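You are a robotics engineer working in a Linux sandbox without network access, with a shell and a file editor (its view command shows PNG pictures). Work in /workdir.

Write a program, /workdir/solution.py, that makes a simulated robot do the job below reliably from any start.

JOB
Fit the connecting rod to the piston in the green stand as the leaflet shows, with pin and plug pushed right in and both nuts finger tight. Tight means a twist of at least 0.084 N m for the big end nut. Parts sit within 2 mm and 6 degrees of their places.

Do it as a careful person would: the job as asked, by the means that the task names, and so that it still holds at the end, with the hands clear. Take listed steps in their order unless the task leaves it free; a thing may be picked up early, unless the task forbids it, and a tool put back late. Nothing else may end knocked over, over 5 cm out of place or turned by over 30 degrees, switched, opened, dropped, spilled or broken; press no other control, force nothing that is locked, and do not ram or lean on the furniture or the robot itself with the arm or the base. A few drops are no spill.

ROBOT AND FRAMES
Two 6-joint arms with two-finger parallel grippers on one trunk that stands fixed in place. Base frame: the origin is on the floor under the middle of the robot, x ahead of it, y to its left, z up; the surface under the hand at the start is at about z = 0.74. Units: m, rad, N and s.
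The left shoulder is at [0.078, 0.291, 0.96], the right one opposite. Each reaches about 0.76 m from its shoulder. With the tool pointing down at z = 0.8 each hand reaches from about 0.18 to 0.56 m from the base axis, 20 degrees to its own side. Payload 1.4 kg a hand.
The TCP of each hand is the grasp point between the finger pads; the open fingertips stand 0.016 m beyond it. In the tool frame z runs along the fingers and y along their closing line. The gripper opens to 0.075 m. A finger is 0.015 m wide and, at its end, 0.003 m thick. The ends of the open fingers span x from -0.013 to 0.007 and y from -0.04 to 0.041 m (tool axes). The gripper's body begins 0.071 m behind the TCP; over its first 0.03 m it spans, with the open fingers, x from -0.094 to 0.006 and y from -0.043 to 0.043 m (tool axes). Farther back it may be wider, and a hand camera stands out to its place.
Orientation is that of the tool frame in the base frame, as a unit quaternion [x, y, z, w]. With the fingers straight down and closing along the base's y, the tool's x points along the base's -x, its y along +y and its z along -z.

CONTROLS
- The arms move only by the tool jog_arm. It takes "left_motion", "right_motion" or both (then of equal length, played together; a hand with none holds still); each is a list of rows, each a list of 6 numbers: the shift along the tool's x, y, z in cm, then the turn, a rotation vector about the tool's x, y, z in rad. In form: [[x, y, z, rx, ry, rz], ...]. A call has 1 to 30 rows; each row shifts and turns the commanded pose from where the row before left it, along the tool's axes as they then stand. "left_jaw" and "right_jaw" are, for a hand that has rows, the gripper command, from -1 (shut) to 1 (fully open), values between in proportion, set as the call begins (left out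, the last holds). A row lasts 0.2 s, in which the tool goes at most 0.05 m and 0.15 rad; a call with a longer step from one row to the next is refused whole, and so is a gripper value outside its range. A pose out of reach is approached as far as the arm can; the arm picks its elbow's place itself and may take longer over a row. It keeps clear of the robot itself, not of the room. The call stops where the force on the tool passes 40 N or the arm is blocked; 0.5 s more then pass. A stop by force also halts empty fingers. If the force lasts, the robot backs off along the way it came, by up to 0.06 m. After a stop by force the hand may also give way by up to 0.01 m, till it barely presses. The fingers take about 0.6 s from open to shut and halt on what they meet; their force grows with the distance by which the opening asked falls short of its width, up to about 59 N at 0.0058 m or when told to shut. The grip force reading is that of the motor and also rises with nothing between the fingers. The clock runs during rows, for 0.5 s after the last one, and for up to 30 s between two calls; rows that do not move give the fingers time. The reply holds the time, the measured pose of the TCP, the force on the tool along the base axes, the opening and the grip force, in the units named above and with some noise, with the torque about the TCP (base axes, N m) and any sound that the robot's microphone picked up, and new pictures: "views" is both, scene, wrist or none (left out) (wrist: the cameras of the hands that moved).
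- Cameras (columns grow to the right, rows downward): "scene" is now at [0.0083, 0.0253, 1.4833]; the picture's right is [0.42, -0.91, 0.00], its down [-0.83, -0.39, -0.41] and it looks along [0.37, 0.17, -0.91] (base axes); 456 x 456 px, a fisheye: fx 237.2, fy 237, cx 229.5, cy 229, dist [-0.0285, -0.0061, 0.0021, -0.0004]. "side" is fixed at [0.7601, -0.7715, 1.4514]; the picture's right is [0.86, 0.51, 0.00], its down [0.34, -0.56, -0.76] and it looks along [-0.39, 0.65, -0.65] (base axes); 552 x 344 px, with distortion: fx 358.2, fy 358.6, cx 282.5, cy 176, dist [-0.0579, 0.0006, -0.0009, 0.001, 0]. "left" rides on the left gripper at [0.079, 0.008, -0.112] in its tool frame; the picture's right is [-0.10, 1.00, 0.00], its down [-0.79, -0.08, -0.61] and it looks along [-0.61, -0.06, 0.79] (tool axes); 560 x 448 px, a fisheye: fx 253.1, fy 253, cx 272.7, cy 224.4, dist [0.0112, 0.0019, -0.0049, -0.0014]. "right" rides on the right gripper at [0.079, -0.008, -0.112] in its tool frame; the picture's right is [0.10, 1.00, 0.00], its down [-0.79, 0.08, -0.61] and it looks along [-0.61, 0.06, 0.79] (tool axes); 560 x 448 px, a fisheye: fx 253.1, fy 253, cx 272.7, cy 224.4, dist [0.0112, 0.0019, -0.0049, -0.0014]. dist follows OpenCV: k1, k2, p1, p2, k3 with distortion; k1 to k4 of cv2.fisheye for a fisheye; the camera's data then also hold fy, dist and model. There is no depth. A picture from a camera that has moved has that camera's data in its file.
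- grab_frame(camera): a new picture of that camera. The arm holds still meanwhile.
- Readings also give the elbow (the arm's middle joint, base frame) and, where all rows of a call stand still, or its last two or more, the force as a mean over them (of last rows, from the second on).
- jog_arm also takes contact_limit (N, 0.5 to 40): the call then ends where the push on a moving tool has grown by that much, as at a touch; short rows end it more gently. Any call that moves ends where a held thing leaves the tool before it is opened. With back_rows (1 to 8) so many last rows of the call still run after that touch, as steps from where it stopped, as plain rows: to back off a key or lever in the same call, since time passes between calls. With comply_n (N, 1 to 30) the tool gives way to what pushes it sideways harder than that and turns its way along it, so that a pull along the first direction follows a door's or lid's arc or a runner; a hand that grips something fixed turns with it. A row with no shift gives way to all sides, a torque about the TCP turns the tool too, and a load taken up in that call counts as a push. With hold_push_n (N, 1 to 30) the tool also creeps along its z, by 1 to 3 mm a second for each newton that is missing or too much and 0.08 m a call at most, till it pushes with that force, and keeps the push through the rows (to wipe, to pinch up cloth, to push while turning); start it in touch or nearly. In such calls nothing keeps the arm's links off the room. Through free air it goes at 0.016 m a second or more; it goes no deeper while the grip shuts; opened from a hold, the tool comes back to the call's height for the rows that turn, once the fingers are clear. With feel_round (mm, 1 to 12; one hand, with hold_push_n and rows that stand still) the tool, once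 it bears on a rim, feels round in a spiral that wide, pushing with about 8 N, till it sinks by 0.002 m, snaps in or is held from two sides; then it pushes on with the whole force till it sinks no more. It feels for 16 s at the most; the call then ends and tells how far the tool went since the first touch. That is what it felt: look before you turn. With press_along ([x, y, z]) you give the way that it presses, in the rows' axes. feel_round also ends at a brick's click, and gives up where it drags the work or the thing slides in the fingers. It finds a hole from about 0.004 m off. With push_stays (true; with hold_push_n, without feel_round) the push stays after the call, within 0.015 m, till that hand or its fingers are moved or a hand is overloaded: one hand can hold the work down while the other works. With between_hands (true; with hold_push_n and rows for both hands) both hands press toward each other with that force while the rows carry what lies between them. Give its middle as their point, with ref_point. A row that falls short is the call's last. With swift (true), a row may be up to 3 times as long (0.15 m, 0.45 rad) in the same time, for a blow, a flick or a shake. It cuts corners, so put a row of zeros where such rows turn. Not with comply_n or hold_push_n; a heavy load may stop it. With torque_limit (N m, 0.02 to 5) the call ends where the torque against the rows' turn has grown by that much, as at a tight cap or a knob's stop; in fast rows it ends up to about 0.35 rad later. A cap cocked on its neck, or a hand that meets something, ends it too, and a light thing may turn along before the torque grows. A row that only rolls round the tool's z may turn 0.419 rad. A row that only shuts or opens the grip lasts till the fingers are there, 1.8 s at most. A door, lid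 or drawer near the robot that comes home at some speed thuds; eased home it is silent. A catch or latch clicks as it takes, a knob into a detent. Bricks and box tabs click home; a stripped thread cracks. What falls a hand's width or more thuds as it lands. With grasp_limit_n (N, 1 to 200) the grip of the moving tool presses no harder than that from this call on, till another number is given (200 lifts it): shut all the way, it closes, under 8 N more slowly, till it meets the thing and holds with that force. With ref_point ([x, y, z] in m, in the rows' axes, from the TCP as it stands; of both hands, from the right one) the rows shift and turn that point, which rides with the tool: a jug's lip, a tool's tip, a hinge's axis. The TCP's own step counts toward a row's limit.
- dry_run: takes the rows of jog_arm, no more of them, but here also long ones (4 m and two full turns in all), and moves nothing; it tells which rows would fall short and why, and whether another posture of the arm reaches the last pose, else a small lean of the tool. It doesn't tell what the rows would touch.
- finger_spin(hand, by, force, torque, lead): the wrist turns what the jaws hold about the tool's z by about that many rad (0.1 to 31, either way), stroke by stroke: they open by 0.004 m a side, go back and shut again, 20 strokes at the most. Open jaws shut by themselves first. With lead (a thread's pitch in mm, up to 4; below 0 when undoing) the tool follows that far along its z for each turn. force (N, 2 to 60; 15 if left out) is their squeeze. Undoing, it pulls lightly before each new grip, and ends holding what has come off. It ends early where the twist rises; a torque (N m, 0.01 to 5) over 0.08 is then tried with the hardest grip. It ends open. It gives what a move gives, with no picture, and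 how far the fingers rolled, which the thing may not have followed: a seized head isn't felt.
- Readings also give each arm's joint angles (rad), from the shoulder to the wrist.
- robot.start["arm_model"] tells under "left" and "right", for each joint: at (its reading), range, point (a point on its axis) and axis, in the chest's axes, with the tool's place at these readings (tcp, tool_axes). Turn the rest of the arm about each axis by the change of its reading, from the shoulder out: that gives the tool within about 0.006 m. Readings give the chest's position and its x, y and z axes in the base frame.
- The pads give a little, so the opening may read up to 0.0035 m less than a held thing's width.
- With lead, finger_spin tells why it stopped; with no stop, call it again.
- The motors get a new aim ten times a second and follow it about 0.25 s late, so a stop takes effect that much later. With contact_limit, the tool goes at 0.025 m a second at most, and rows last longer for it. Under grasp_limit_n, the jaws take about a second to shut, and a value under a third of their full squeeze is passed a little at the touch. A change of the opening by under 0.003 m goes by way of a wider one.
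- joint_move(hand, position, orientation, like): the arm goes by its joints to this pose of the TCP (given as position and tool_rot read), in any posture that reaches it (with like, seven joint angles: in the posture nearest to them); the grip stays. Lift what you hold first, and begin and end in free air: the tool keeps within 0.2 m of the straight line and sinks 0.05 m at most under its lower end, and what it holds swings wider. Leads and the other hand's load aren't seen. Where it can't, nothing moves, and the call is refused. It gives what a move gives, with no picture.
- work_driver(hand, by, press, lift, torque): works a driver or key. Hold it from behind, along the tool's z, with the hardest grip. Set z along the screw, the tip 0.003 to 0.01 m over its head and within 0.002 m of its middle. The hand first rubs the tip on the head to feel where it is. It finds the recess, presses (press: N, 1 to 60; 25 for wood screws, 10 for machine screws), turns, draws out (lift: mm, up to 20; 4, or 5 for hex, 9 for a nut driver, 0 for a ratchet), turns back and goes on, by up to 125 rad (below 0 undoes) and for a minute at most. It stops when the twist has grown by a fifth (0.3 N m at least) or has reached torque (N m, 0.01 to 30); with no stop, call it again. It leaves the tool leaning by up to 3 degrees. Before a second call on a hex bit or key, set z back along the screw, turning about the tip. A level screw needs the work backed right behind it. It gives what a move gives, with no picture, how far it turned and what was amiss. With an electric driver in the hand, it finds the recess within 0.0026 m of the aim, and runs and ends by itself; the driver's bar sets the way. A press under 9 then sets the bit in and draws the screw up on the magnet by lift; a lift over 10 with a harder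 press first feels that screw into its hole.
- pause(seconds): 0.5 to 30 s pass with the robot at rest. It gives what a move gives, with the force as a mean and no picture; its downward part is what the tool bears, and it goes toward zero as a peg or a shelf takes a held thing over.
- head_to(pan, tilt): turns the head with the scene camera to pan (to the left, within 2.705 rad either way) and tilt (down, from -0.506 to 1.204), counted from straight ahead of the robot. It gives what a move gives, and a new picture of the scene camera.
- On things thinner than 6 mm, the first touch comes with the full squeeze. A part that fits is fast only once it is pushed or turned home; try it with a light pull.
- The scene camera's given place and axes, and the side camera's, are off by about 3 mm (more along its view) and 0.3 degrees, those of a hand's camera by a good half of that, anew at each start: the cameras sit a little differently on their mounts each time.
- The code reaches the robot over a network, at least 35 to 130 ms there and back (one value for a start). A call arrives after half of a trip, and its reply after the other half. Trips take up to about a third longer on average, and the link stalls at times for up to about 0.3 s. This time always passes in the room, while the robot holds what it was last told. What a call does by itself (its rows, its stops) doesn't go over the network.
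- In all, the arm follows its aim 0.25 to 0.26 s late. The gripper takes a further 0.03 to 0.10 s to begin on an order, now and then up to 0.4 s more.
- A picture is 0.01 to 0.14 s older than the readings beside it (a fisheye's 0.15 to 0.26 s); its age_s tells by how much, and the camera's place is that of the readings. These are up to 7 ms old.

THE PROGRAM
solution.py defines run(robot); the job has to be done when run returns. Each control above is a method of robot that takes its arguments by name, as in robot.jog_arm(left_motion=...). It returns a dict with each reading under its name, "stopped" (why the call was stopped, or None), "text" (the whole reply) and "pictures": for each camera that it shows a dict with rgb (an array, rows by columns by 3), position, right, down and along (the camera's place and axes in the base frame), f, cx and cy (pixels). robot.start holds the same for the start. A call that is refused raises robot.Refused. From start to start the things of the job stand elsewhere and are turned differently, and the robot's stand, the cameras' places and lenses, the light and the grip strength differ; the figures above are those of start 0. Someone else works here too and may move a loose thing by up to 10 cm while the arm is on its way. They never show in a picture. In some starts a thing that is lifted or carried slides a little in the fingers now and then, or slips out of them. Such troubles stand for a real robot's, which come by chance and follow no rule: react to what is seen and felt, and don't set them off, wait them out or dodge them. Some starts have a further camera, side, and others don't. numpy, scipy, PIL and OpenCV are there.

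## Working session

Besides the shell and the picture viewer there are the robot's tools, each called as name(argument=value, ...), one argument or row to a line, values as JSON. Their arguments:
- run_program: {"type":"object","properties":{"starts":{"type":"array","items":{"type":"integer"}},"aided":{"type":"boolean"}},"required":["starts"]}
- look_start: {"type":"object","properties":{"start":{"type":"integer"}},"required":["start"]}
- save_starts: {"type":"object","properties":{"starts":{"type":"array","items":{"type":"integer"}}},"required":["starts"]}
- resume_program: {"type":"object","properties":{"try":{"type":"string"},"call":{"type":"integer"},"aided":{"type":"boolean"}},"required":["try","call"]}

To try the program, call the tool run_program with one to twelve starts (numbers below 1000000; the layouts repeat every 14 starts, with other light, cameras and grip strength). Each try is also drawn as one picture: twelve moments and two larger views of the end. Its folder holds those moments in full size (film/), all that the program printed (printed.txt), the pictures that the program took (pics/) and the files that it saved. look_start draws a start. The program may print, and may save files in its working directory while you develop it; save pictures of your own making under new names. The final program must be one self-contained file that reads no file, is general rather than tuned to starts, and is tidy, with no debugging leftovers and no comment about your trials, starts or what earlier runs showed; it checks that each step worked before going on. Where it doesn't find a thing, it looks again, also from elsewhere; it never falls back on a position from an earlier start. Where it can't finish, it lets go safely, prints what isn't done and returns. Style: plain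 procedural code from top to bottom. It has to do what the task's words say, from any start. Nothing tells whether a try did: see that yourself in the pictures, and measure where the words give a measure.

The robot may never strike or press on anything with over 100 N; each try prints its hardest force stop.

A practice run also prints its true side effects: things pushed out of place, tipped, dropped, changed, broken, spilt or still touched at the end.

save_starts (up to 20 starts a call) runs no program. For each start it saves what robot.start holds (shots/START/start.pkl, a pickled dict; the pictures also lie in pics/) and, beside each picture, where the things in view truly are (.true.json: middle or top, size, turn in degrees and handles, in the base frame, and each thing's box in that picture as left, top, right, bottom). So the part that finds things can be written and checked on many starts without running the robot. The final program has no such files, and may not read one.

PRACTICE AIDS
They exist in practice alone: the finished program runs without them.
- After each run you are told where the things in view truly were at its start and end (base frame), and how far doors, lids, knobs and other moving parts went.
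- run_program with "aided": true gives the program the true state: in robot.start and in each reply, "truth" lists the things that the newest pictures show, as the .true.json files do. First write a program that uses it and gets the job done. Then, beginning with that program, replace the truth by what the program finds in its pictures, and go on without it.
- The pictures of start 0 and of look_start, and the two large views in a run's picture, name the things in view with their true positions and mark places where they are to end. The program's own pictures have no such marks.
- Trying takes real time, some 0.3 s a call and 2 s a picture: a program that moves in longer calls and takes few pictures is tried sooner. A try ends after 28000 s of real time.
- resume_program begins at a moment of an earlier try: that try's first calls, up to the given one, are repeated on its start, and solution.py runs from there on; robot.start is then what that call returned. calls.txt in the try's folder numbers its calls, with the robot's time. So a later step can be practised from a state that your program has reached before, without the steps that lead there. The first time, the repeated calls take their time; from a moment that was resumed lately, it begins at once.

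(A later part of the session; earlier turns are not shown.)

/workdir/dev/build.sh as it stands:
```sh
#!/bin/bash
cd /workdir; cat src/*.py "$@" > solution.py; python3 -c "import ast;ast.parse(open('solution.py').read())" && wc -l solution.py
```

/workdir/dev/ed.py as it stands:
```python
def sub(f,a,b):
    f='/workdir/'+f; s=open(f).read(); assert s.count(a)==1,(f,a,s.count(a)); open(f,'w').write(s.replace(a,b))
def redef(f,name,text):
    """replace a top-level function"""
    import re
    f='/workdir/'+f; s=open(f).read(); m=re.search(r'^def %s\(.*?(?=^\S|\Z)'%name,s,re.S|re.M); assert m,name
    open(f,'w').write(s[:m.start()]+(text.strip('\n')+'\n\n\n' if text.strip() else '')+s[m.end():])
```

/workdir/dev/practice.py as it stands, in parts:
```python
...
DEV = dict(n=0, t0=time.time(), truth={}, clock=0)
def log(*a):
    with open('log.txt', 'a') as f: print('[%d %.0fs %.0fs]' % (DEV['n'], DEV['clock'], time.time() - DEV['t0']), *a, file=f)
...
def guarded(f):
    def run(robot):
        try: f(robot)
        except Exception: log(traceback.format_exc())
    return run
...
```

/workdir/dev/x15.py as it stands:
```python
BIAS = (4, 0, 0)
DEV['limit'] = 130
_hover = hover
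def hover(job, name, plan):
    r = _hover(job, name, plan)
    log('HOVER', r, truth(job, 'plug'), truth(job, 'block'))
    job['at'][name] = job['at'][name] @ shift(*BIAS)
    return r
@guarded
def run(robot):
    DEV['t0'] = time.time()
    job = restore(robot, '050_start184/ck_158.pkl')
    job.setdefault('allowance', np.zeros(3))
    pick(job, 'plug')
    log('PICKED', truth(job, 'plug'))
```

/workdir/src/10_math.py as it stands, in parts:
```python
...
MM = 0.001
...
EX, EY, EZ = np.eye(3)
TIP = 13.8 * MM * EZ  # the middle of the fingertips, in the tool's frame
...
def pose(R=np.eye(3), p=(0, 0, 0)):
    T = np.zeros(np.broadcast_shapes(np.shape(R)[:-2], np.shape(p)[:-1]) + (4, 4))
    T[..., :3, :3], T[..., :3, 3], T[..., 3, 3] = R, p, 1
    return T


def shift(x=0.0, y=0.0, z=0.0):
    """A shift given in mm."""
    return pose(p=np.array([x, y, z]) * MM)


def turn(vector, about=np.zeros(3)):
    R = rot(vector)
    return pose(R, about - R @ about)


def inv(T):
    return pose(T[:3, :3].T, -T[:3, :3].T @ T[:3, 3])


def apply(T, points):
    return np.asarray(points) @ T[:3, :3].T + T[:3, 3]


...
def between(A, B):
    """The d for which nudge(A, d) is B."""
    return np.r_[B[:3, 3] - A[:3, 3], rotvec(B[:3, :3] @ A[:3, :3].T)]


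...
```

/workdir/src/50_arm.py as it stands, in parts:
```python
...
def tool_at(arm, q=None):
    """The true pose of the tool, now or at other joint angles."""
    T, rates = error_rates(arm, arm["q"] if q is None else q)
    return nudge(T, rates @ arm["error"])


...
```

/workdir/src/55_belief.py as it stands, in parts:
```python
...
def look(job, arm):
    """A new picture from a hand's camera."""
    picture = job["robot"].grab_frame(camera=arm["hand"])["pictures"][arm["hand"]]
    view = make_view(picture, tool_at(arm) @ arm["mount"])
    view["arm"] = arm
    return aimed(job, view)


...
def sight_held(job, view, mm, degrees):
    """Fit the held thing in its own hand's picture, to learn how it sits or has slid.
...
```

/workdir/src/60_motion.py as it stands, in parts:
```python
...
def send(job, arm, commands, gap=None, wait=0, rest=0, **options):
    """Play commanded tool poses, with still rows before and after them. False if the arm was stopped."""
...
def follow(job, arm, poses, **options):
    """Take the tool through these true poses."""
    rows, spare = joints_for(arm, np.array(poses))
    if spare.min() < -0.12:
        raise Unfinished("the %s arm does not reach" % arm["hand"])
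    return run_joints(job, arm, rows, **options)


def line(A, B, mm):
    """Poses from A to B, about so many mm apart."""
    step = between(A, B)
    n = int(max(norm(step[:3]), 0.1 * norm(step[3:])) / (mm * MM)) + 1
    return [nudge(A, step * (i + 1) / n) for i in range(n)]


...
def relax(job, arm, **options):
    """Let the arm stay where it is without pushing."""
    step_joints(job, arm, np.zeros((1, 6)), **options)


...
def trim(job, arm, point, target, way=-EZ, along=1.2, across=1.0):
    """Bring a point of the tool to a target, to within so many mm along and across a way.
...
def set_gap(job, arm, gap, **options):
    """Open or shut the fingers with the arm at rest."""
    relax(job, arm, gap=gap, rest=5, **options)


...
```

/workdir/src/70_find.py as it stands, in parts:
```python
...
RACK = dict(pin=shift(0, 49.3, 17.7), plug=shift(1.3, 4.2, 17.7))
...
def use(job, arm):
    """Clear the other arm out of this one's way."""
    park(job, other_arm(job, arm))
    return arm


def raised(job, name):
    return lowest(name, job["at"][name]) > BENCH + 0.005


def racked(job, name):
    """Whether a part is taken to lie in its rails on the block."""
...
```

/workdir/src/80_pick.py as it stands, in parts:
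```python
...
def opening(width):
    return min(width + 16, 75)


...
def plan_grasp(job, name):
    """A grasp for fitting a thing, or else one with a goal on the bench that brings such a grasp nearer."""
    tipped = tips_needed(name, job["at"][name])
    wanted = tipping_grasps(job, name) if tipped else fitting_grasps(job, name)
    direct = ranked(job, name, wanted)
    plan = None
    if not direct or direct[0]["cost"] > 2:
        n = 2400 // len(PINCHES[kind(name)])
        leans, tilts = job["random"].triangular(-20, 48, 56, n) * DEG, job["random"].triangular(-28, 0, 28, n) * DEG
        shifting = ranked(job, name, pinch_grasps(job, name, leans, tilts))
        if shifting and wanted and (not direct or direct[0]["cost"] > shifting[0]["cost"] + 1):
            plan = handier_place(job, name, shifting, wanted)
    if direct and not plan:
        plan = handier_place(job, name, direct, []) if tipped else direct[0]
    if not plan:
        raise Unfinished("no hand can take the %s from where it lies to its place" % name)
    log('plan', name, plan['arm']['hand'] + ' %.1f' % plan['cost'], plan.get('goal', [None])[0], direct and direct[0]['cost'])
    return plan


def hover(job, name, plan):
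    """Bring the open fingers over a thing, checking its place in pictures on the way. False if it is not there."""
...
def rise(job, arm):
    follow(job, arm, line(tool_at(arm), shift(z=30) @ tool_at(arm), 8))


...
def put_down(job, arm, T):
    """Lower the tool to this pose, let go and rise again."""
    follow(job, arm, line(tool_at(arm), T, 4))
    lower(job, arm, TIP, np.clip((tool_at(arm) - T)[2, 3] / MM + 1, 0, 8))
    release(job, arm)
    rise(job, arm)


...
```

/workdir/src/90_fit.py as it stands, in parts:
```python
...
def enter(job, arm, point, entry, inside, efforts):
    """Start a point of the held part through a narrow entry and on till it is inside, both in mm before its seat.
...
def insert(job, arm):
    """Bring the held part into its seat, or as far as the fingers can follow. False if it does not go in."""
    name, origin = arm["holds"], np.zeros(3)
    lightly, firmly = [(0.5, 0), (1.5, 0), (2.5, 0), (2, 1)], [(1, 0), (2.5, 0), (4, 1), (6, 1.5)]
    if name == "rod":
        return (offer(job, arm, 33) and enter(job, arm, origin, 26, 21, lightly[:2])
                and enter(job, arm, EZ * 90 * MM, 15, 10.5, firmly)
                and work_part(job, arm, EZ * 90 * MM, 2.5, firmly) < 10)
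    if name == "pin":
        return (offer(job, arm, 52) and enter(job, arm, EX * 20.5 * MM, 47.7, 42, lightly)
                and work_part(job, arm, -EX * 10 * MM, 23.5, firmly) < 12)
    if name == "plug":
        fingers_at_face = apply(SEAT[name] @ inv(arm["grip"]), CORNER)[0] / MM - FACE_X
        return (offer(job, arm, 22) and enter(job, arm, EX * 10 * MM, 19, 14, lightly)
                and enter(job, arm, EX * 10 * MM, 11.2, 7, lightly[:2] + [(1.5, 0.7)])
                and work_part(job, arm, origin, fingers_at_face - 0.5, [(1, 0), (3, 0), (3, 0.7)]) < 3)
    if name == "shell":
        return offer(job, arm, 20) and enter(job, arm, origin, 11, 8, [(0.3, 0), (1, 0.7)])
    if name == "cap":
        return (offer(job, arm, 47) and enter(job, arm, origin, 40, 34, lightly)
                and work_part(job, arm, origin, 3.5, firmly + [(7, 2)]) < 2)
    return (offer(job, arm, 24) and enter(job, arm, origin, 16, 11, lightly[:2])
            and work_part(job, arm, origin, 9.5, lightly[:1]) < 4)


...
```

```bash
cd /workdir; d=$(ls -d runs/* | tail -1); echo $d; cut -c1-200 $d/log.txt | grep -v "  fit" | head -60
```

```text
runs/053_start184
[160 321s 7s] recognise block 1 0.91783047
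[160 321s 7s] plan plug right 0.5 None 0.524560936116337
[165 330s 20s] HOVER True [([0.386, -0.044, 0.758], -65.0, 90)] [([0.387, -0.048, 0.747], -65.0, 0)]
[167 334s 23s]   trim True 1 [ 0.5 -0.6  0. ]
[169 336s 25s]   trim True 1 [-0.3  1.1  0.1]
[170 338s 28s]   shut 18.5 [-0.5 -0.3  0.4]
[173 342s 31s]   trim True 2 [-0.8  0.1 -0.2]
[176 345s 34s]   trim True 2 [-1.  -0.2 -0.5]
[177 348s 36s]   shut 18.5 [ 1.5  0.  -1.4]
[179 350s 40s]   trim True 1 [-0.1 -0.1 -0.2]
[180 351s 41s]   trim True 0 [-0.1  0.4  0.1]
[181 354s 44s]   shut 18.3 [-0.1  0.5 -2. ]
[184 358s 48s]   trim True 2 [-0.2 -0.3 -0.6]
[185 359s 49s]   trim True 0 [ 0.1 -0.3 -0.4]
[186 361s 51s]   shut 14.3 [ 0.2  0.2 -2.8]
[187 364s 55s] grasp plug right 14.3 [-0.2  0.   2.8  0.   0.   0. ]
[188 364s 57s] PICKED [([0.39, -0.042, 0.788], -66.0, 91)]
```

```bash
cd /workdir; sed -i "s/^BIAS = .*/BIAS = (0, 0, -5)/" dev/x15.py; sed -i "s/DEV\['limit'\] = 130/DEV['limit'] = 170/" dev/x15.py; dev/build.sh dev/practice.py dev/x15.py
```

```text
2226 solution.py
```

resume_program(
  try="050_start184",
  call=158,
  aided=true,
)

```text
start 184: the program ran to its end; ended at 358 s after 30 calls; force stops 0; side effects: cr block is still touched; picture: runs/054_start184/film.png
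truly, at the start (base frame, m): connecting rod middle [0.411, 0.254, 0.749], turned -76.0 degrees; gudgeon pin middle [0.365, -0.002, 0.758], turned -65.0 degrees; pin plug middle [0.385, -0.043, 0.758], turned -65.0 degrees; bearing shell middle [0.309, 0.02, 0.75], turned -62.0 degrees; rod cap middle [0.493, 0.14, 0.752], turned 133.0 degrees; big end nut middle [0.551, -0.01, 0.746], turned -55.0 degrees; big end nut middle [0.621, -0.073, 0.746], turned 149.0 degrees; pin block middle [0.386, -0.047, 0.747], turned -65.0 degrees; engine piston middle [0.57, 0.1, 0.781], turned -90.0 degrees
truly, at the end (base frame, m): connecting rod middle [0.57, 0.1, 0.852], turned 90.0 degrees; pin plug middle [0.381, -0.047, 0.781], turned -65.0 degrees; bearing shell middle [0.309, 0.02, 0.75], turned -62.0 degrees; rod cap middle [0.493, 0.14, 0.752], turned 133.0 degrees; big end nut middle [0.551, -0.01, 0.746], turned -55.0 degrees; big end nut middle [0.621, -0.073, 0.746], turned 149.0 degrees; pin block middle [0.381, -0.052, 0.77], turned -65.0 degrees; engine piston middle [0.57, 0.1, 0.781], turned -91.0 degrees; leaflet middle [0.791, -0.142, 0.873], turned -91.0 degrees
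```

```bash
cd /workdir; d=$(ls -d runs/* | tail -1); echo $d; cut -c1-200 $d/log.txt | grep -v "  fit" | head -40; sed -n 150,260p runs/049_start184/calls.txt | cut -c1-110
```

```text
runs/054_start184
[160 321s 8s] recognise block 1 0.90191686
[160 321s 8s] plan plug right 0.5 None 0.5251643255781597
[165 330s 22s] HOVER True [([0.386, -0.044, 0.758], -65.0, 90)] [([0.387, -0.048, 0.747], -65.0, 0)]
[175 342s 37s]   trim False 9 [6.2 3.1 5. ]
[185 353s 52s]   trim False 9 [2.  1.7 4.4]
[186 355s 55s]   shut 18.5 [-5.5 -0.2 -0.9]
[187 358s 60s] grasp plug right 18.5 [5.5 0.  0.9 0.  0.  0. ]
[188 358s 62s] PICKED [([0.381, -0.047, 0.781], -65.0, 89)]
150 309.4 s jog_arm
151 310.4 s jog_arm
152 311.7 s jog_arm
153 312.7 s jog_arm
154 313.7 s jog_arm
155 314.7 s jog_arm
156 316.4 s jog_arm
157 318.8 s jog_arm
158 324.4 s jog_arm
159 324.5 s grab_frame
160 331.0 s jog_arm
161 331.1 s grab_frame
162 333.9 s jog_arm
163 334.7 s joint_move
164 334.8 s grab_frame
165 337.4 s jog_arm
166 338.5 s jog_arm
167 339.5 s jog_arm
168 340.5 s jog_arm
169 341.6 s jog_arm
170 344.4 s jog_arm
171 346.2 s jog_arm
172 348.2 s jog_arm
173 354.0 s jog_arm
174 354.1 s grab_frame
175 360.5 s jog_arm
176 360.6 s grab_frame
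177 363.4 s jog_arm
178 364.2 s joint_move
179 364.3 s grab_frame
180 367.0 s jog_arm
181 368.0 s jog_arm
182 369.2 s jog_arm
183 370.2 s jog_arm
184 371.3 s jog_arm
185 373.7 s jog_arm
186 375.5 s jog_arm
187 376.5 s jog_arm
188 377.5 s jog_arm
189 378.6 s jog_arm
190 381.2 s jog_arm
191 383.0 s jog_arm
192 385.0 s jog_arm
193 390.4 s jog_arm
194 390.5 s grab_frame
195 396.8 s jog_arm
196 396.9 s grab_frame
197 399.6 s jog_arm
198 400.5 s joint_move
199 400.6 s grab_frame
200 403.3 s jog_arm
201 404.3 s jog_arm
202 405.3 s jog_arm
203 407.5 s jog_arm
204 409.4 s jog_arm
205 410.4 s jog_arm
206 411.4 s jog_arm
207 412.4 s jog_arm
208 415.2 s jog_arm
209 417.0 s jog_arm
210 419.1 s jog_arm
211 425.3 s jog_arm
212 425.4 s grab_frame
213 430.9 s jog_arm
214 431.0 s grab_frame
215 433.5 s jog_arm
216 434.4 s joint_move
217 434.5 s grab_frame
218 437.1 s jog_arm
219 438.2 s jog_arm
220 439.2 s jog_arm
221 440.2 s jog_arm
222 442.4 s jog_arm
223 444.2 s jog_arm
224 445.2 s jog_arm
225 446.2 s jog_arm
226 448.5 s jog_arm
227 450.3 s jog_arm
228 451.3 s jog_arm
229 452.4 s jog_arm
230 453.4 s jog_arm
231 455.4 s jog_arm
232 456.2 s joint_move
233 458.1 s jog_arm
234 460.1 s jog_arm
235 465.7 s jog_arm
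236 465.8 s grab_frame
237 471.9 s jog_arm
238 472.0 s grab_frame
239 474.7 s jog_arm
240 475.5 s joint_move
241 475.7 s grab_frame
242 478.4 s jog_arm
243 479.4 s jog_arm
244 480.4 s jog_arm
245 481.5 s jog_arm
246 483.7 s jog_arm
247 485.5 s jog_arm
248 486.5 s jog_arm
249 487.6 s jog_arm
250 488.6 s jog_arm
251 489.6 s jog_arm
252 490.7 s jog_arm
253 492.9 s jog_arm
254 494.7 s jog_arm
255 495.7 s jog_arm
256 496.7 s jog_arm
257 497.8 s jog_arm
258 500.4 s jog_arm
259 502.2 s jog_arm
260 504.2 s jog_arm
```

```bash
cd /workdir; cat > /tmp/e.py <<'EOF'
exec(open('dev/ed.py').read())
redef('src/80_pick.py', 'grasp', '''def shut_at(job, arm, T, slack, force):
    """Bring the fingertips to a tool pose, to within so many mm along and across the tool, and shut them."""
    trim(job, arm, TIP, apply(T, TIP), T[:3, 2], *slack)
    relax(job, arm)
    trim(job, arm, TIP, apply(T, TIP), T[:3, 2], *slack)
    send(job, arm, [], gap=0, rest=5, grasp_limit_n=force)
    log('  shut', arm['gap'], (apply(inv(T) @ tool_at(arm), TIP) - TIP) * 1e3)


def grasp(job, name, plan):
    """Take a thing and lift it a little. False if it is no longer there or does not sit well in the fingers.

    The fingers shut just behind the rails that a part lies in, or above them once that has failed."""
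    arm, G, width, exact = use(job, plan["arm"]), plan["tool"], plan["width"], "goal" not in plan
    in_rails = exact and racked(job, name)
    job["at"][name] = job["at"][name] @ plan["like"]
    job["tried"].append(job["at"][name] @ G)
    if not hover(job, name, plan):
        return False
    T, widest = job["at"][name] @ G, width + (0.5 if in_rails else 3)
    aims = [T @ shift(-mm) for mm in (0, 4.7, 6.5)][name in job["fallen"]:] if in_rails else [T]
    follow(job, arm, line(shift(z=25) @ T, aims[0], 4))
    for aim in aims:
        shut_at(job, arm, aim, (0.8, 1.3) if exact and name != "rod" else (1.5, 1.5), 45 if name == "rod" else 30)
        if arm["gap"] < widest:
            break
        set_gap(job, arm, opening(width))
    if not (width - 5 if exact else 7) < arm["gap"] < widest:
        set_gap(job, arm, opening(width))
        rise(job, arm)
        job["fallen"].append(name)
        return False
    missed = apply(inv(T) @ tool_at(arm), TIP) - TIP
    arm.update(holds=name, grip=pose(p=-missed * [1, 0, 1]) @ inv(G), taken=tool_at(arm))
    follow(job, arm, line(tool_at(arm), shift(z=30) @ aim, 5), wait=2)
    log('grasp', name, arm['hand'], arm['gap'], between(inv(G), arm['grip']) * 1e3)
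    if exact and not sight_held(job, look(job, arm), [1.5, 1, 1.5], [2, 4, 2]):
        put_down(job, arm, aim)
    return arm["holds"] == name
''')
EOF
python3 /tmp/e.py; diff old/src_050/80_pick.py src/80_pick.py | head -90; grep -n "def shift" -A4 src/10_math.py; grep -n "def sight_held" -A28 src/55_belief.py
```

```text
189a190,198
> def shut_at(job, arm, T, slack, force):
>     """Bring the fingertips to a tool pose, to within so many mm along and across the tool, and shut them."""
>     trim(job, arm, TIP, apply(T, TIP), T[:3, 2], *slack)
>     relax(job, arm)
>     trim(job, arm, TIP, apply(T, TIP), T[:3, 2], *slack)
>     send(job, arm, [], gap=0, rest=5, grasp_limit_n=force)
>     log('  shut', arm['gap'], (apply(inv(T) @ tool_at(arm), TIP) - TIP) * 1e3)
> 
> 
191c200,202
<     """Take a thing and lift it a little. False if it is no longer there or does not sit well in the fingers."""
---
>     """Take a thing and lift it a little. False if it is no longer there or does not sit well in the fingers.
> 
>     The fingers shut just behind the rails that a part lies in, or above them once that has failed."""
192a204
>     in_rails = exact and racked(job, name)
197,206c209,214
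<     T = job["at"][name] @ G
<     follow(job, arm, line(shift(z=25) @ T, T, 4))
<     for back in range(4):
<         aim = (TIP, apply(T @ shift(z=-back), TIP), T[:3, 2], *((0.8, 1.3) if exact and name != "rod" else (1.5, 1.5)))
<         trim(job, arm, *aim)
<         relax(job, arm)
<         trim(job, arm, *aim)
<         send(job, arm, [], gap=0, rest=5, grasp_limit_n=45 if name == "rod" else 30)
<         log('  shut', arm['gap'], (apply(inv(T) @ tool_at(arm), TIP) - TIP) * 1e3)
<         if not (name in RACK and raised(job, name)) or arm["gap"] < width + 0.5 or back == 3:
---
>     T, widest = job["at"][name] @ G, width + (0.5 if in_rails else 3)
>     aims = [T @ shift(-mm) for mm in (0, 4.7, 6.5)][name in job["fallen"]:] if in_rails else [T]
>     follow(job, arm, line(shift(z=25) @ T, aims[0], 4))
>     for aim in aims:
>         shut_at(job, arm, aim, (0.8, 1.3) if exact and name != "rod" else (1.5, 1.5), 45 if name == "rod" else 30)
>         if arm["gap"] < widest:
208,210c216,217
<         set_gap(job, arm, opening(width))  # the fingers have met the rails that the part lies on
<     missed = apply(inv(T) @ tool_at(arm), TIP) - TIP
<     if not (width - 5 if exact else 7) < arm["gap"] < width + 3:
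---
>         set_gap(job, arm, opening(width))
>     if not (width - 5 if exact else 7) < arm["gap"] < widest:
214a222
>     missed = apply(inv(T) @ tool_at(arm), TIP) - TIP
216c224
<     follow(job, arm, line(tool_at(arm), shift(z=30) @ T, 5), wait=2)
---
>     follow(job, arm, line(tool_at(arm), shift(z=30) @ aim, 5), wait=2)
219c227
<         put_down(job, arm, T)
---
>         put_down(job, arm, aim)
51:def shift(x=0.0, y=0.0, z=0.0):
52-    """A shift given in mm."""
53-    return pose(p=np.array([x, y, z]) * MM)
54-
55-
149:def sight_held(job, view, mm, degrees):
150-    """Fit the held thing in its own hand's picture, to learn how it sits or has slid.
151-
152-    It may have moved by about so many mm and degrees in its own axes, turning about the fingertips."""
153-    arm = aimed(job, view)["arm"]
154-    name = arm["holds"]
155-    degrees, least = (0.2, 0.28) if name == "pin" else (degrees, 0.4)  # the pin is too faint to tell its slant
156-    guess = where(job, name)
157-    axes = carried(guess[:3, 3] - apply(tool_at(arm), TIP)) @ both(guess[:3, :3])
158-    found, _, score = search(view, MESH[kind(name)], guess, spread(mm, degrees, axes), others(job, name))
159-    if score >= least:
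160-        arm["grip"] = inv(tool_at(arm)) @ found
161-    return score >= least
162-
163-
```

```bash
cd /workdir; cat > /tmp/e.py <<'EOF'
exec(open('dev/ed.py').read())
redef('src/80_pick.py', 'grasp', '''def aims_for(job, name, plan):
    """Tool poses to try in turn. On the block, the fingers shut just behind a part's rails, or else above them."""
    T = job["at"][name] @ plan["tool"]
    if not (name in RACK and raised(job, name)):
        return [T]
    if "goal" in plan:
        return [shift(z=mm) @ T for mm in (0, 1.5, 3)]
    return [T @ shift(-mm) for mm in (0, 4.7, 6.5) if mm or name not in job["fallen"]]


def grasp(job, name, plan):
    """Take a thing and lift it a little. False if it is no longer there or does not sit well in the fingers."""
    arm, G, width, exact = use(job, plan["arm"]), plan["tool"], plan["width"], "goal" not in plan
    job["at"][name] = job["at"][name] @ plan["like"]
    job["tried"].append(job["at"][name] @ G)
    if not hover(job, name, plan):
        return False
    T, aims = job["at"][name] @ G, aims_for(job, name, plan)
    widest = width + (0.5 if len(aims) > 1 else 3)
    follow(job, arm, line(shift(z=25) @ T, aims[0], 4))
    for aim in aims:
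        shut_at(job, arm, aim, (0.8, 1.3) if exact and name != "rod" else (1.5, 1.5), 45 if name == "rod" else 30)
        if arm["gap"] < widest:
            break
        set_gap(job, arm, opening(width))
    if not (width - 5 if exact else 7) < arm["gap"] < widest:
        set_gap(job, arm, opening(width))
        rise(job, arm)
        job["fallen"].append(name)
        return False
    missed = apply(inv(T) @ tool_at(arm), TIP) - TIP
    arm.update(holds=name, grip=pose(p=-missed * [1, 0, 1]) @ inv(G), taken=tool_at(arm))
    follow(job, arm, line(tool_at(arm), shift(z=30) @ aim, 5), wait=2)
    log('grasp', name, arm['hand'], arm['gap'], between(inv(G), arm['grip']) * 1e3)
    if exact and not sight_held(job, look(job, arm), [1.5, 1, 1.5], [2, 4, 2]):
        put_down(job, arm, aim)
    return arm["holds"] == name
''')
sub('src/90_fit.py', '''enter(job, arm, EX * 10 * MM, 11.2, 7, lightly[:2] + [(1.5, 0.7)])''', '''enter(job, arm, EX * 10 * MM, 11.2, max(7, fingers_at_face), lightly[:2] + [(1.5, 0.7)])''')
EOF
python3 /tmp/e.py; cat > dev/x16.py <<'EOF'
DEV['limit'] = 1100
_fit_part = fit_part
def fit_part(job, name):
    if name == 'shell': raise RuntimeError('early stop')
    if name in RACK: job['fallen'].append(name)
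    _fit_part(job, name)
run = guarded(run)
EOF
dev/build.sh dev/practice.py dev/x16.py
```

```text
2233 solution.py
```

run_program(
  starts=[184,188,171,172,175],
  aided=true,
)

```text
start 184: the program ran to its end; ended at 433 s after 222 calls; force stops 0; side effects: none; picture: runs/055_start184/film.png
truly, at the start (base frame, m): connecting rod middle [0.411, 0.254, 0.749], turned -76.0 degrees; gudgeon pin middle [0.365, -0.002, 0.758], turned -65.0 degrees; pin plug middle [0.385, -0.043, 0.758], turned -65.0 degrees; bearing shell middle [0.309, 0.02, 0.75], turned -62.0 degrees; rod cap middle [0.493, 0.14, 0.752], turned 133.0 degrees; big end nut middle [0.551, -0.01, 0.746], turned -55.0 degrees; big end nut middle [0.621, -0.073, 0.746], turned 149.0 degrees; pin block middle [0.386, -0.047, 0.747], turned -65.0 degrees; engine piston middle [0.57, 0.1, 0.781], turned -90.0 degrees
truly, at the end (base frame, m): connecting rod middle [0.57, 0.1, 0.852], turned 90.0 degrees; gudgeon pin middle [0.571, 0.1, 0.786], turned -90.0 degrees; pin plug middle [0.552, 0.1, 0.786], turned -90.0 degrees; bearing shell middle [0.309, 0.02, 0.75], turned -62.0 degrees; rod cap middle [0.493, 0.14, 0.752], turned 133.0 degrees; big end nut middle [0.551, -0.01, 0.746], turned -55.0 degrees; big end nut middle [0.621, -0.073, 0.746], turned 149.0 degrees; engine piston middle [0.571, 0.1, 0.781], turned -90.0 degrees; pin block middle [0.387, -0.048, 0.747], turned -65.0 degrees; leaflet middle [0.791, -0.142, 0.873], turned -91.0 degrees

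start 188: the program ran to its end; ended at 633 s after 327 calls; force stops 0; side effects: none; picture: runs/055_start188/film.png
truly, at the start (base frame, m): connecting rod middle [0.565, 0.215, 0.749], turned -83.0 degrees; gudgeon pin middle [0.475, -0.112, 0.758], turned -64.0 degrees; pin plug middle [0.496, -0.152, 0.758], turned -64.0 degrees; bearing shell middle [0.515, -0.25, 0.75], turned 51.0 degrees; rod cap middle [0.469, 0.036, 0.752], turned 44.0 degrees; big end nut middle [0.58, -0.169, 0.746], turned -106.0 degrees; big end nut middle [0.629, -0.317, 0.746], turned 149.0 degrees; engine piston middle [0.57, 0.0, 0.781], turned -90.0 degrees; pin block middle [0.497, -0.156, 0.747], turned -64.0 degrees
truly, at the end (base frame, m): connecting rod middle [0.57, 0.0, 0.852], turned 90.0 degrees; gudgeon pin middle [0.571, 0.0, 0.786], turned -90.0 degrees; pin plug middle [0.551, 0.0, 0.786], turned -90.0 degrees; bearing shell middle [0.515, -0.251, 0.75], turned 49.0 degrees; rod cap middle [0.469, 0.036, 0.752], turned 44.0 degrees; big end nut middle [0.58, -0.169, 0.746], turned -106.0 degrees; big end nut middle [0.629, -0.317, 0.746], turned 149.0 degrees; engine piston middle [0.571, 0.0, 0.781], turned -90.0 degrees; pin block middle [0.498, -0.157, 0.747], turned -64.0 degrees; leaflet middle [0.76, -0.319, 0.873], turned -88.0 degrees
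Trying again: the rod slipped out of the fingers.

start 171: the program ran to its end; ended at 379 s after 207 calls; force stops 0; side effects: none; picture: runs/055_start171/film.png
truly, at the start (base frame, m): connecting rod middle [0.7, -0.204, 0.749], turned -167.0 degrees; gudgeon pin middle [0.424, -0.385, 0.758], turned -151.0 degrees; pin plug middle [0.385, -0.408, 0.758], turned -151.0 degrees; bearing shell middle [0.489, -0.236, 0.75], turned 116.0 degrees; rod cap middle [0.523, -0.075, 0.752], turned -8.0 degrees; big end nut middle [0.576, -0.457, 0.746], turned -133.0 degrees; big end nut middle [0.505, -0.475, 0.746], turned 134.0 degrees; pin block middle [0.381, -0.409, 0.747], turned -151.0 degrees; leaflet middle [0.482, -0.719, 0.873], turned -131.0 degrees
truly, at the end (base frame, m): connecting rod middle [0.545, -0.332, 0.852], turned 45.0 degrees; gudgeon pin middle [0.545, -0.333, 0.786], turned -137.0 degrees; pin plug middle [0.532, -0.319, 0.786], turned -137.0 degrees; bearing shell middle [0.489, -0.236, 0.75], turned 116.0 degrees; rod cap middle [0.523, -0.075, 0.752], turned -8.0 degrees; big end nut middle [0.576, -0.457, 0.746], turned -133.0 degrees; big end nut middle [0.505, -0.475, 0.746], turned 134.0 degrees; engine piston middle [0.545, -0.333, 0.781], turned -137.0 degrees; pin block middle [0.381, -0.409, 0.747], turned -151.0 degrees; leaflet middle [0.482, -0.719, 0.873], turned -131.0 degrees

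start 172: the program ran to its end; ended at 482 s after 277 calls; force stops 0; side effects: none; picture: runs/055_start172/film.png
truly, at the start (base frame, m): connecting rod middle [0.368, 0.232, 0.749], turned -36.0 degrees; gudgeon pin middle [0.422, 0.086, 0.758], turned -33.0 degrees; pin plug middle [0.461, 0.062, 0.758], turned -33.0 degrees; bearing shell middle [0.482, 0.218, 0.75], turned 19.0 degrees; rod cap middle [0.573, 0.408, 0.752], turned -13.0 degrees; big end nut middle [0.719, 0.219, 0.746], turned 84.0 degrees; big end nut middle [0.683, 0.078, 0.746], turned -76.0 degrees; engine piston middle [0.545, 0.262, 0.781], turned -45.0 degrees; pin block middle [0.464, 0.059, 0.747], turned -33.0 degrees
truly, at the end (base frame, m): connecting rod middle [0.545, 0.262, 0.852], turned 135.0 degrees; gudgeon pin middle [0.545, 0.262, 0.786], turned -43.0 degrees; pin plug middle [0.532, 0.248, 0.786], turned 136.0 degrees; bearing shell middle [0.473, 0.216, 0.75], turned 14.0 degrees; rod cap middle [0.573, 0.408, 0.752], turned -13.0 degrees; big end nut middle [0.719, 0.219, 0.746], turned 84.0 degrees; big end nut middle [0.683, 0.078, 0.746], turned -76.0 degrees; engine piston middle [0.545, 0.262, 0.781], turned -44.0 degrees; pin block middle [0.465, 0.058, 0.747], turned -33.0 degrees

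start 175: the program ran to its end; ended at 519 s after 284 calls; force stops 0; side effects: none; picture: runs/055_start175/film.png
truly, at the start (base frame, m): connecting rod middle [0.487, 0.26, 0.749], turned -97.0 degrees; gudgeon pin middle [0.457, -0.018, 0.758], turned -60.0 degrees; pin plug middle [0.481, -0.056, 0.758], turned -60.0 degrees; bearing shell middle [0.523, 0.087, 0.75], turned 61.0 degrees; rod cap middle [0.437, 0.156, 0.752], turned -84.0 degrees; big end nut middle [0.608, 0.025, 0.746], turned 167.0 degrees; big end nut middle [0.669, -0.094, 0.746], turned 72.0 degrees; engine piston middle [0.62, 0.15, 0.781], turned -90.0 degrees; pin block middle [0.482, -0.061, 0.747], turned -60.0 degrees
truly, at the end (base frame, m): connecting rod middle [0.62, 0.15, 0.852], turned 90.0 degrees; gudgeon pin middle [0.621, 0.15, 0.786], turned -90.0 degrees; pin plug middle [0.601, 0.15, 0.786], turned -90.0 degrees; bearing shell middle [0.523, 0.087, 0.75], turned 61.0 degrees; rod cap middle [0.437, 0.156, 0.752], turned -84.0 degrees; big end nut middle [0.608, 0.025, 0.746], turned 167.0 degrees; big end nut middle [0.669, -0.094, 0.746], turned 72.0 degrees; engine piston middle [0.621, 0.15, 0.781], turned -90.0 degrees; pin block middle [0.482, -0.061, 0.747], turned -60.0 degrees; leaflet middle [0.835, -0.108, 0.873], turned -89.0 degrees
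```

```bash
cd /workdir; for d in runs/055_*; do echo == $d; awk '/CHECKPOINT roddone/{p=1} p' $d/log.txt | grep -v "  fit\|  trim\|  work\|File\|~~\|\^\^" | cut -c1-170 | head -36; done
```

```text
== runs/055_start171
[105 212s 280s] CHECKPOINT roddone
[108 222s 291s] recognise block 1 0.8549418
[108 222s 291s] plan pin right 0.8 None 0.75982996733055
[117 238s 311s]   shut 14.8 [ 0.2 -0.6 -0.4]
[118 241s 314s] grasp pin right 14.8 [4.5 0.  0.4 0.  0.  0. ]
[119 241s 316s] CHECKPOINT pin
[124 249s 331s] near [-51.5   2.2  -0.1] [ 0.8 -0.   0.5] lag [ 2.  -6.5  1.5  1.  14.4  2.4]
[132 258s 343s] enter 0 0 [-45.7  -0.3   1.2]
[156 297s 397s] CHECKPOINT pindone
[158 304s 405s] recognise block 1 0.82138705
[158 304s 405s] plan plug right 0.5 None 0.5344080565371909
[167 320s 422s]   shut 14.399999999999999 [-0.8  0.4 -0.3]
[168 322s 425s] grasp plug right 14.399999999999999 [5.5 0.  0.3 0.  0.  0. ]
[169 322s 427s] CHECKPOINT plug
[174 330s 440s] near [-22.6   2.6   1.7] [ 0.6 -0.2  0.5] lag [ 0.3 -1.  -2.2 -1.4  8.6  0.8]
[178 334s 445s] enter 0 0 [-18.1  -0.5  -0.3]
[182 339s 452s] enter 0 0 [-9.4  0.2  0.3]
[207 379s 507s] in_work plug True [ 0.9 -0.1 -0.1] [0.1 0.1 0.1] [([0.532, -0.319, 0.786], -137.0, 90)]
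[207 379s 507s]   copper 0.8362459
[207 379s 507s] CHECKPOINT plugin
[207 379s 507s] CHECKPOINT plugdone
[207 379s 507s] Traceback (most recent call last):
    try: f(robot)
    if name == 'shell': raise RuntimeError('early stop')
RuntimeError: early stop

== runs/055_start172
[91 181s 239s] CHECKPOINT roddone
[94 191s 250s] recognise block 1 0.9323246
[94 191s 250s] plan pin left 1.7 None 1.6851357277760677
[115 221s 282s]   shut 14.8 [ 0.3  0.5 -0.3]
[116 224s 286s] grasp pin left 14.8 [4.4 0.  0.3 0.  0.  0. ]
[117 224s 289s] CHECKPOINT pin
[122 231s 302s] near [-54.7  -0.3  -0.2] [-0.4  0.5 -0.4] lag [ 0.9 -1.4 -7.  -4.9 -7.3  0.7]
[130 239s 314s] enter 0 0 [-46.5  -0.6  -0.4]
[149 267s 352s] CHECKPOINT pindone
[152 276s 363s] recognise block 1 0.9259231
[152 276s 364s] plan plug left 1.1 None 1.142164059685219
[161 295s 383s]   shut 14.200000000000001 [-0.4 -0.4 -0.7]
[162 298s 386s] grasp plug left 14.200000000000001 [5.1 0.  0.7 0.  0.  0. ]
[163 298s 387s] CHECKPOINT plug
[169 305s 404s] near [-20.5  -6.4   3.6] [-0.9 -0.7  0.3] lag [ 1.5 -5.8  7.4  3.8 -1.4  6.7]
[172 309s 409s] enter 0 0 [-16.7   0.1  -0.8]
[184 321s 432s] enter 0 0 [-9.3 -0.4  0.3]
[201 348s 462s] in_work plug False [-0.1  0.  -0. ] [-0. -0. -0.] [([0.504, 0.214, 0.75], 13.0, 180)]
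[201 348s 462s]   copper 0.10142255
[203 351s 467s] in_work plug True [ 2.1 -0.2  0.4] [-0.2  0.2  0.2] [([0.504, 0.214, 0.75], 13.0, 180)]
[203 351s 467s]   copper 0.05309391
[205 358s 477s] recognise plug 2 0.52260107
[207 362s 484s] recognise plug 1 0.48413923
[207 362s 486s] plan plug left 4.0 [-0.6 -0.7 -0.4  0.3] 3.063767416298531
[213 378s 500s]   shut 14.5 [-1.5 -0.2 -0.3]
[214 381s 504s] grasp plug left 14.5 [1.5 0.  0.3 0.  0.  0. ]
[223 403s 530s] recognise plug 1 0.77201796
[225 407s 536s] recognise plug 1 0.7218473
[225 407s 536s] plan plug left 0.6 None 0.5611747460396613
[237 427s 555s]   shut 14.5 [ 0.2  0.4 -0.7]
[238 429s 558s] grasp plug left 14.5 [-0.2  0.   0.7  0.   0.   0. ]
[239 429s 560s] CHECKPOINT plug
[244 437s 572s] near [-21.3  -2.6   2.6] [-0.2 -0.9 -0.2] lag [-0.2  1.2 -8.6 13.7  0.9 -2.4]
[249 442s 579s] enter 0 0 [-17.3  -1.1   0.4]
[257 451s 590s] enter 0 0 [-9.3 -0.6  0.7]
[277 482s 628s] in_work plug True [ 0.5  0.  -0. ] [ 0.1 -0.1 -0.1] [([0.532, 0.248, 0.786], 136.0, 90)]
== runs/055_start175
[106 218s 291s] CHECKPOINT roddone
[109 232s 306s] recognise block 1 0.9560329
[109 232s 307s] plan pin left 0.8 None 0.8364248310998136
[118 255s 335s]   shut 14.7 [-0.2 -0.  -0.7]
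[119 258s 339s] grasp pin left 14.7 [4.9 0.  0.7 0.  0.  0. ]
[120 258s 341s] CHECKPOINT pin
[125 265s 355s] near [-52.3  -0.6  -0.2] [ 0.   0.3 -0.1] lag [ 0.  -3.9 -3.  -7.  -2.3 -1. ]
[134 274s 370s] enter 0 0 [-45.6  -0.6   0.2]
[156 310s 424s] CHECKPOINT pindone
[160 326s 440s] recognise block 1 0.9417294
[160 326s 441s] plan plug left 1.0 None 0.9605075993210175
[168 352s 464s]   shut 14.399999999999999 [ 0.2 -0.1 -0.7]
[169 354s 467s] grasp plug left 14.399999999999999 [4.5 0.  0.7 0.  0.  0. ]
[170 354s 470s] CHECKPOINT plug
[176 363s 485s] near [-22.8  -0.8   1.7] [ 0.  -0.2 -0.1] lag [ 0.9 -3.2 -2.2 -8.3  0.4  1.4]
[184 372s 495s] enter 0 0 [-17.5   0.5   0.5]
[190 378s 504s] enter 0 0 [-9.7 -0.3  0.2]
[207 406s 538s] in_work plug False [-0.1  0.  -0. ] [-0. -0. -0.] [([0.55, 0.141, 0.747], -82.0, 73)]
[207 406s 538s]   copper 0.036212683
[209 410s 544s] in_work plug True [ 1.2 -0.4  0.4] [0.  0.5 0.4] [([0.55, 0.141, 0.747], -82.0, 73)]
[209 410s 544s]   copper 0.04896307
[211 415s 550s] recognise plug 1 0.83478224
[213 420s 558s] recognise plug 1 0.7914262
[213 420s 558s] plan plug left 0.7 None 0.733103603872203
[225 440s 578s]   shut 14.6 [ 0.4  1.2 -0.2]
[226 443s 582s] grasp plug left 14.6 [-0.4  0.   0.2  0.   0.   0. ]
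[227 443s 584s] CHECKPOINT plug
[232 450s 594s] near [-21.4  -2.6   1. ] [-0.2 -0.2 -0.3] lag [ 2.2 -4.4 -3.2  0.9 -3.2 -0.5]
[242 460s 607s] enter 0 0 [-17.7  -0.6  -0.9]
[253 472s 624s] enter -2 0 [-16.7   0.9  -1.8]
[260 480s 637s] enter 2 0 [-17.6   0.5   1.4]
[264 484s 644s] enter 0 0 [-9.1 -0.1  0. ]
[284 519s 702s] in_work plug True [ 0.4 -0.   0.1] [0.  0.  0.1] [([0.601, 0.15, 0.786], -90.0, 88)]
[284 519s 702s]   copper 0.8497683
[284 519s 702s] CHECKPOINT plugin
[284 519s 702s] CHECKPOINT plugdone
== runs/055_start184
[101 224s 289s] CHECKPOINT roddone
[105 240s 306s] recognise block 1 0.98072636
[105 240s 307s] plan pin right 1.0 None 0.9996350110609525
[114 257s 326s]   shut 14.7 [-0.1  0.   0.2]
[115 260s 331s] grasp pin right 14.7 [ 4.8  0.  -0.2  0.   0.   0. ]
[116 260s 333s] CHECKPOINT pin
[121 268s 348s] near [-52.1  -1.4  -1.1] [-0.3  0.4  0. ] lag [ 0.6 -6.2 -3.7 -6.   2.9  1.7]
[132 279s 366s] enter 0 0 [-48.1  -0.8  -1. ]
[153 315s 418s] CHECKPOINT pindone
[158 332s 438s] recognise block 1 0.96469706
[158 332s 438s] plan plug right 0.5 None 0.5207581259127068
[169 359s 464s]   shut 14.3 [ 0.1 -0.7 -0.5]
[170 361s 468s] grasp plug right 14.3 [4.6 0.  0.5 0.  0.  0. ]
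[171 361s 470s] CHECKPOINT plug
[176 369s 482s] near [-22.3   0.9   1.3] [0.1 0.5 0.3] lag [  2.2  -4.    2.5 -10.    6.5   0.4]
[185 379s 494s] enter 0 0 [-17.5   0.5   0. ]
[199 394s 515s] enter 0 0 [-8.9  0.7  0.6]
[222 432s 568s] in_work plug True [ 1.1  0.1 -0. ] [-0.  -0.2  0. ] [([0.552, 0.1, 0.786], -90.0, 90)]
[222 432s 568s]   copper 0.87590504
[222 432s 568s] CHECKPOINT plugin
[222 432s 568s] CHECKPOINT plugdone
[222 432s 568s] Traceback (most recent call last):
    try: f(robot)
    if name == 'shell': raise RuntimeError('early stop')
RuntimeError: early stop

== runs/055_start188
[119 279s 357s] CHECKPOINT roddone
[122 289s 369s] recognise block 1 0.9381881
[122 289s 369s] plan pin right 0.6 None 0.6029304709246237
[134 309s 390s]   shut 14.8 [ 0.8 -0.2  0.3]
[135 312s 394s] grasp pin right 14.8 [ 3.9  0.  -0.3  0.   0.   0. ]
[136 312s 396s] CHECKPOINT pin
[141 319s 409s] near [-51.8  -1.2  -0.2] [0.3 0.1 0.3] lag [ 0.7 -2.2 -9.6  5.8  6.2  1.7]
[153 332s 429s] enter 0 0 [-45.9  -0.   -0.5]
[178 373s 484s] CHECKPOINT pindone
[180 379s 491s] recognise block 1 0.98789376
[180 379s 492s] plan plug right 0.4 None 0.3652167736142061
[190 397s 509s]   shut 14.5 [ 0.1 -0.3  0.3]
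[191 400s 512s] grasp plug right 14.5 [ 4.6  0.  -0.3  0.   0.   0. ]
[192 400s 514s] CHECKPOINT plug
[197 407s 526s] near [-22.6   0.7   0.3] [0.1 0.2 0.7] lag [-0.3 -2.  -6.4  0.4  6.9  6.3]
[213 424s 545s] enter 0 0 [-17.3  -0.5   0.8]
[220 432s 556s] enter 0 0 [-9.1 -0.7 -0.3]
[242 469s 604s] in_work plug True [1.4 0.2 0.7] [0.  0.6 0.1] [([0.5, 0.006, 0.747], -82.0, 73)]
[242 469s 604s]   copper 0.014003277
[244 472s 608s] in_work plug False [ 0. -0.  0.] [0. 0. 0.] [([0.5, 0.006, 0.747], -82.0, 73)]
[244 472s 608s]   copper 0.04693961
[246 477s 615s] recognise plug 2 0.84222937
[248 482s 623s] recognise plug 1 1.0211817
[248 482s 625s] plan plug right 1.8 [-0.8 -0.3  0.4  0.4] 2.6499346046135255
[256 500s 641s]   shut 14.5 [-0.2  1.   0.8]
[257 503s 645s] grasp plug right 14.5 [ 0.2  0.  -0.8  0.   0.   0. ]
[267 527s 673s] recognise plug 1 0.72068465
[270 538s 685s] recognise plug 1 0.7773654
[270 538s 686s] plan plug right 0.3 None 0.27065243611977197
[281 564s 711s]   shut 14.5 [ 0.2 -0.4  0.3]
[282 568s 717s] grasp plug right 14.5 [-0.2  0.  -0.3  0.   0.   0. ]
[283 568s 718s] CHECKPOINT plug
[289 575s 734s] near [-21.7   0.    2.5] [ 0.3 -0.   0. ] lag [ 1.5 -0.1 -5.  -1.1  1.3 -2.2]
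[293 580s 740s] enter 0 0 [-17.1  -1.2   0.7]
[298 586s 748s] enter 0 0 [-9.7  0.4  0. ]
[327 633s 814s] in_work plug True [1.4 0.  0.1] [-0. -0.  0.] [([0.551, 0.0, 0.786], -90.0, 89)]
```

```bash
cd /workdir; cp old/src_050/80_pick.py old/src_050/90_fit.py src/; cat > /tmp/e.py <<'EOF'
exec(open('dev/ed.py').read())
redef('src/80_pick.py', 'grasp', '''def shut_at(job, arm, T, slack, force):
    """Bring the fingertips to a tool pose, to within so many mm along and across the tool, and shut them."""
    trim(job, arm, TIP, apply(T, TIP), T[:3, 2], *slack)
    relax(job, arm)
    trim(job, arm, TIP, apply(T, TIP), T[:3, 2], *slack)
    send(job, arm, [], gap=0, rest=5, grasp_limit_n=force)
    log('  shut', arm['gap'], (apply(inv(T) @ tool_at(arm), TIP) - TIP) * 1e3)


def grasp(job, name, plan):
    """Take a thing and lift it a little. False if it is no longer there or does not sit well in the fingers."""
    arm, G, width, exact = use(job, plan["arm"]), plan["tool"], plan["width"], "goal" not in plan
    job["at"][name] = job["at"][name] @ plan["like"]
    job["tried"].append(job["at"][name] @ G)
    railed = name in RACK and raised(job, name)
    if not hover(job, name, plan):
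        return False
    T, widest = job["at"][name] @ G, width + (0.5 if railed else 3)
    follow(job, arm, line(shift(z=25) @ T, T, 4))
    for back in range(4 if railed else 1):  # draw back a little each time that the fingers meet a part's rails
        aim = T @ shift(z=-back) if exact else shift(z=1.3 * back) @ T
        shut_at(job, arm, aim, (0.8, 1.3) if exact and name != "rod" else (1.5, 1.5), 45 if name == "rod" else 30)
        if arm["gap"] < widest:
            break
        set_gap(job, arm, opening(width))
    if not (width - 5 if exact else 7) < arm["gap"] < widest:
        set_gap(job, arm, opening(width))
        rise(job, arm)
        job["fallen"].append(name)
        return False
    missed = apply(inv(T) @ tool_at(arm), TIP) - TIP
    arm.update(holds=name, grip=pose(p=-missed * [1, 0, 1]) @ inv(G), taken=tool_at(arm))
    follow(job, arm, line(tool_at(arm), shift(z=30) @ T, 5), wait=2)
    log('grasp', name, arm['hand'], arm['gap'], between(inv(G), arm['grip']) * 1e3)
    if exact and not sight_held(job, look(job, arm), [1.5, 1, 1.5], [2, 4, 2]):
        put_down(job, arm, T)
    return arm["holds"] == name
''')
sub('src/80_pick.py', '''    plan = None
    if not direct or direct[0]["cost"] > 2:
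''', '''    awkward = name == "plug" and name in job["fallen"] and raised(job, name)  # its rails leave little of it to grip
    plan, cost = None, direct[0]["cost"] + 3 * awkward if direct else np.inf
    if cost > 2:
''')
sub('src/80_pick.py', '''(not direct or direct[0]["cost"] > shifting[0]["cost"] + 1):''', '''cost > shifting[0]["cost"] + 1:''')
EOF
python3 /tmp/e.py; grep -n "def plan_grasp" -A22 src/80_pick.py; sed -i "s/if name in RACK: job/if name == 'plug': job/" dev/x16.py; dev/build.sh dev/practice.py dev/x16.py
```

```text
154:def plan_grasp(job, name):
155-    """A grasp for fitting a thing, or else one with a goal on the bench that brings such a grasp nearer."""
156-    tipped = tips_needed(name, job["at"][name])
157-    wanted = tipping_grasps(job, name) if tipped else fitting_grasps(job, name)
158-    direct = ranked(job, name, wanted)
159-    awkward = name == "plug" and name in job["fallen"] and raised(job, name)  # its rails leave little of it to grip
160-    plan, cost = None, direct[0]["cost"] + 3 * awkward if direct else np.inf
161-    if cost > 2:
162-        n = 2400 // len(PINCHES[kind(name)])
163-        leans, tilts = job["random"].triangular(-20, 48, 56, n) * DEG, job["random"].triangular(-28, 0, 28, n) * DEG
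164-        shifting = ranked(job, name, pinch_grasps(job, name, leans, tilts))
165-        if shifting and wanted and cost > shifting[0]["cost"] + 1:
166-            plan = handier_place(job, name, shifting, wanted)
167-    if direct and not plan:
168-        plan = handier_place(job, name, direct, []) if tipped else direct[0]
169-    if not plan:
170-        raise Unfinished("no hand can take the %s from where it lies to its place" % name)
171-    log('plan', name, plan['arm']['hand'] + ' %.1f' % plan['cost'], plan.get('goal', [None])[0], direct and direct[0]['cost'])
172-    return plan
173-
174-
175-def hover(job, name, plan):
176-    """Bring the open fingers over a thing, checking its place in pictures on the way. False if it is not there."""
2225 solution.py
```

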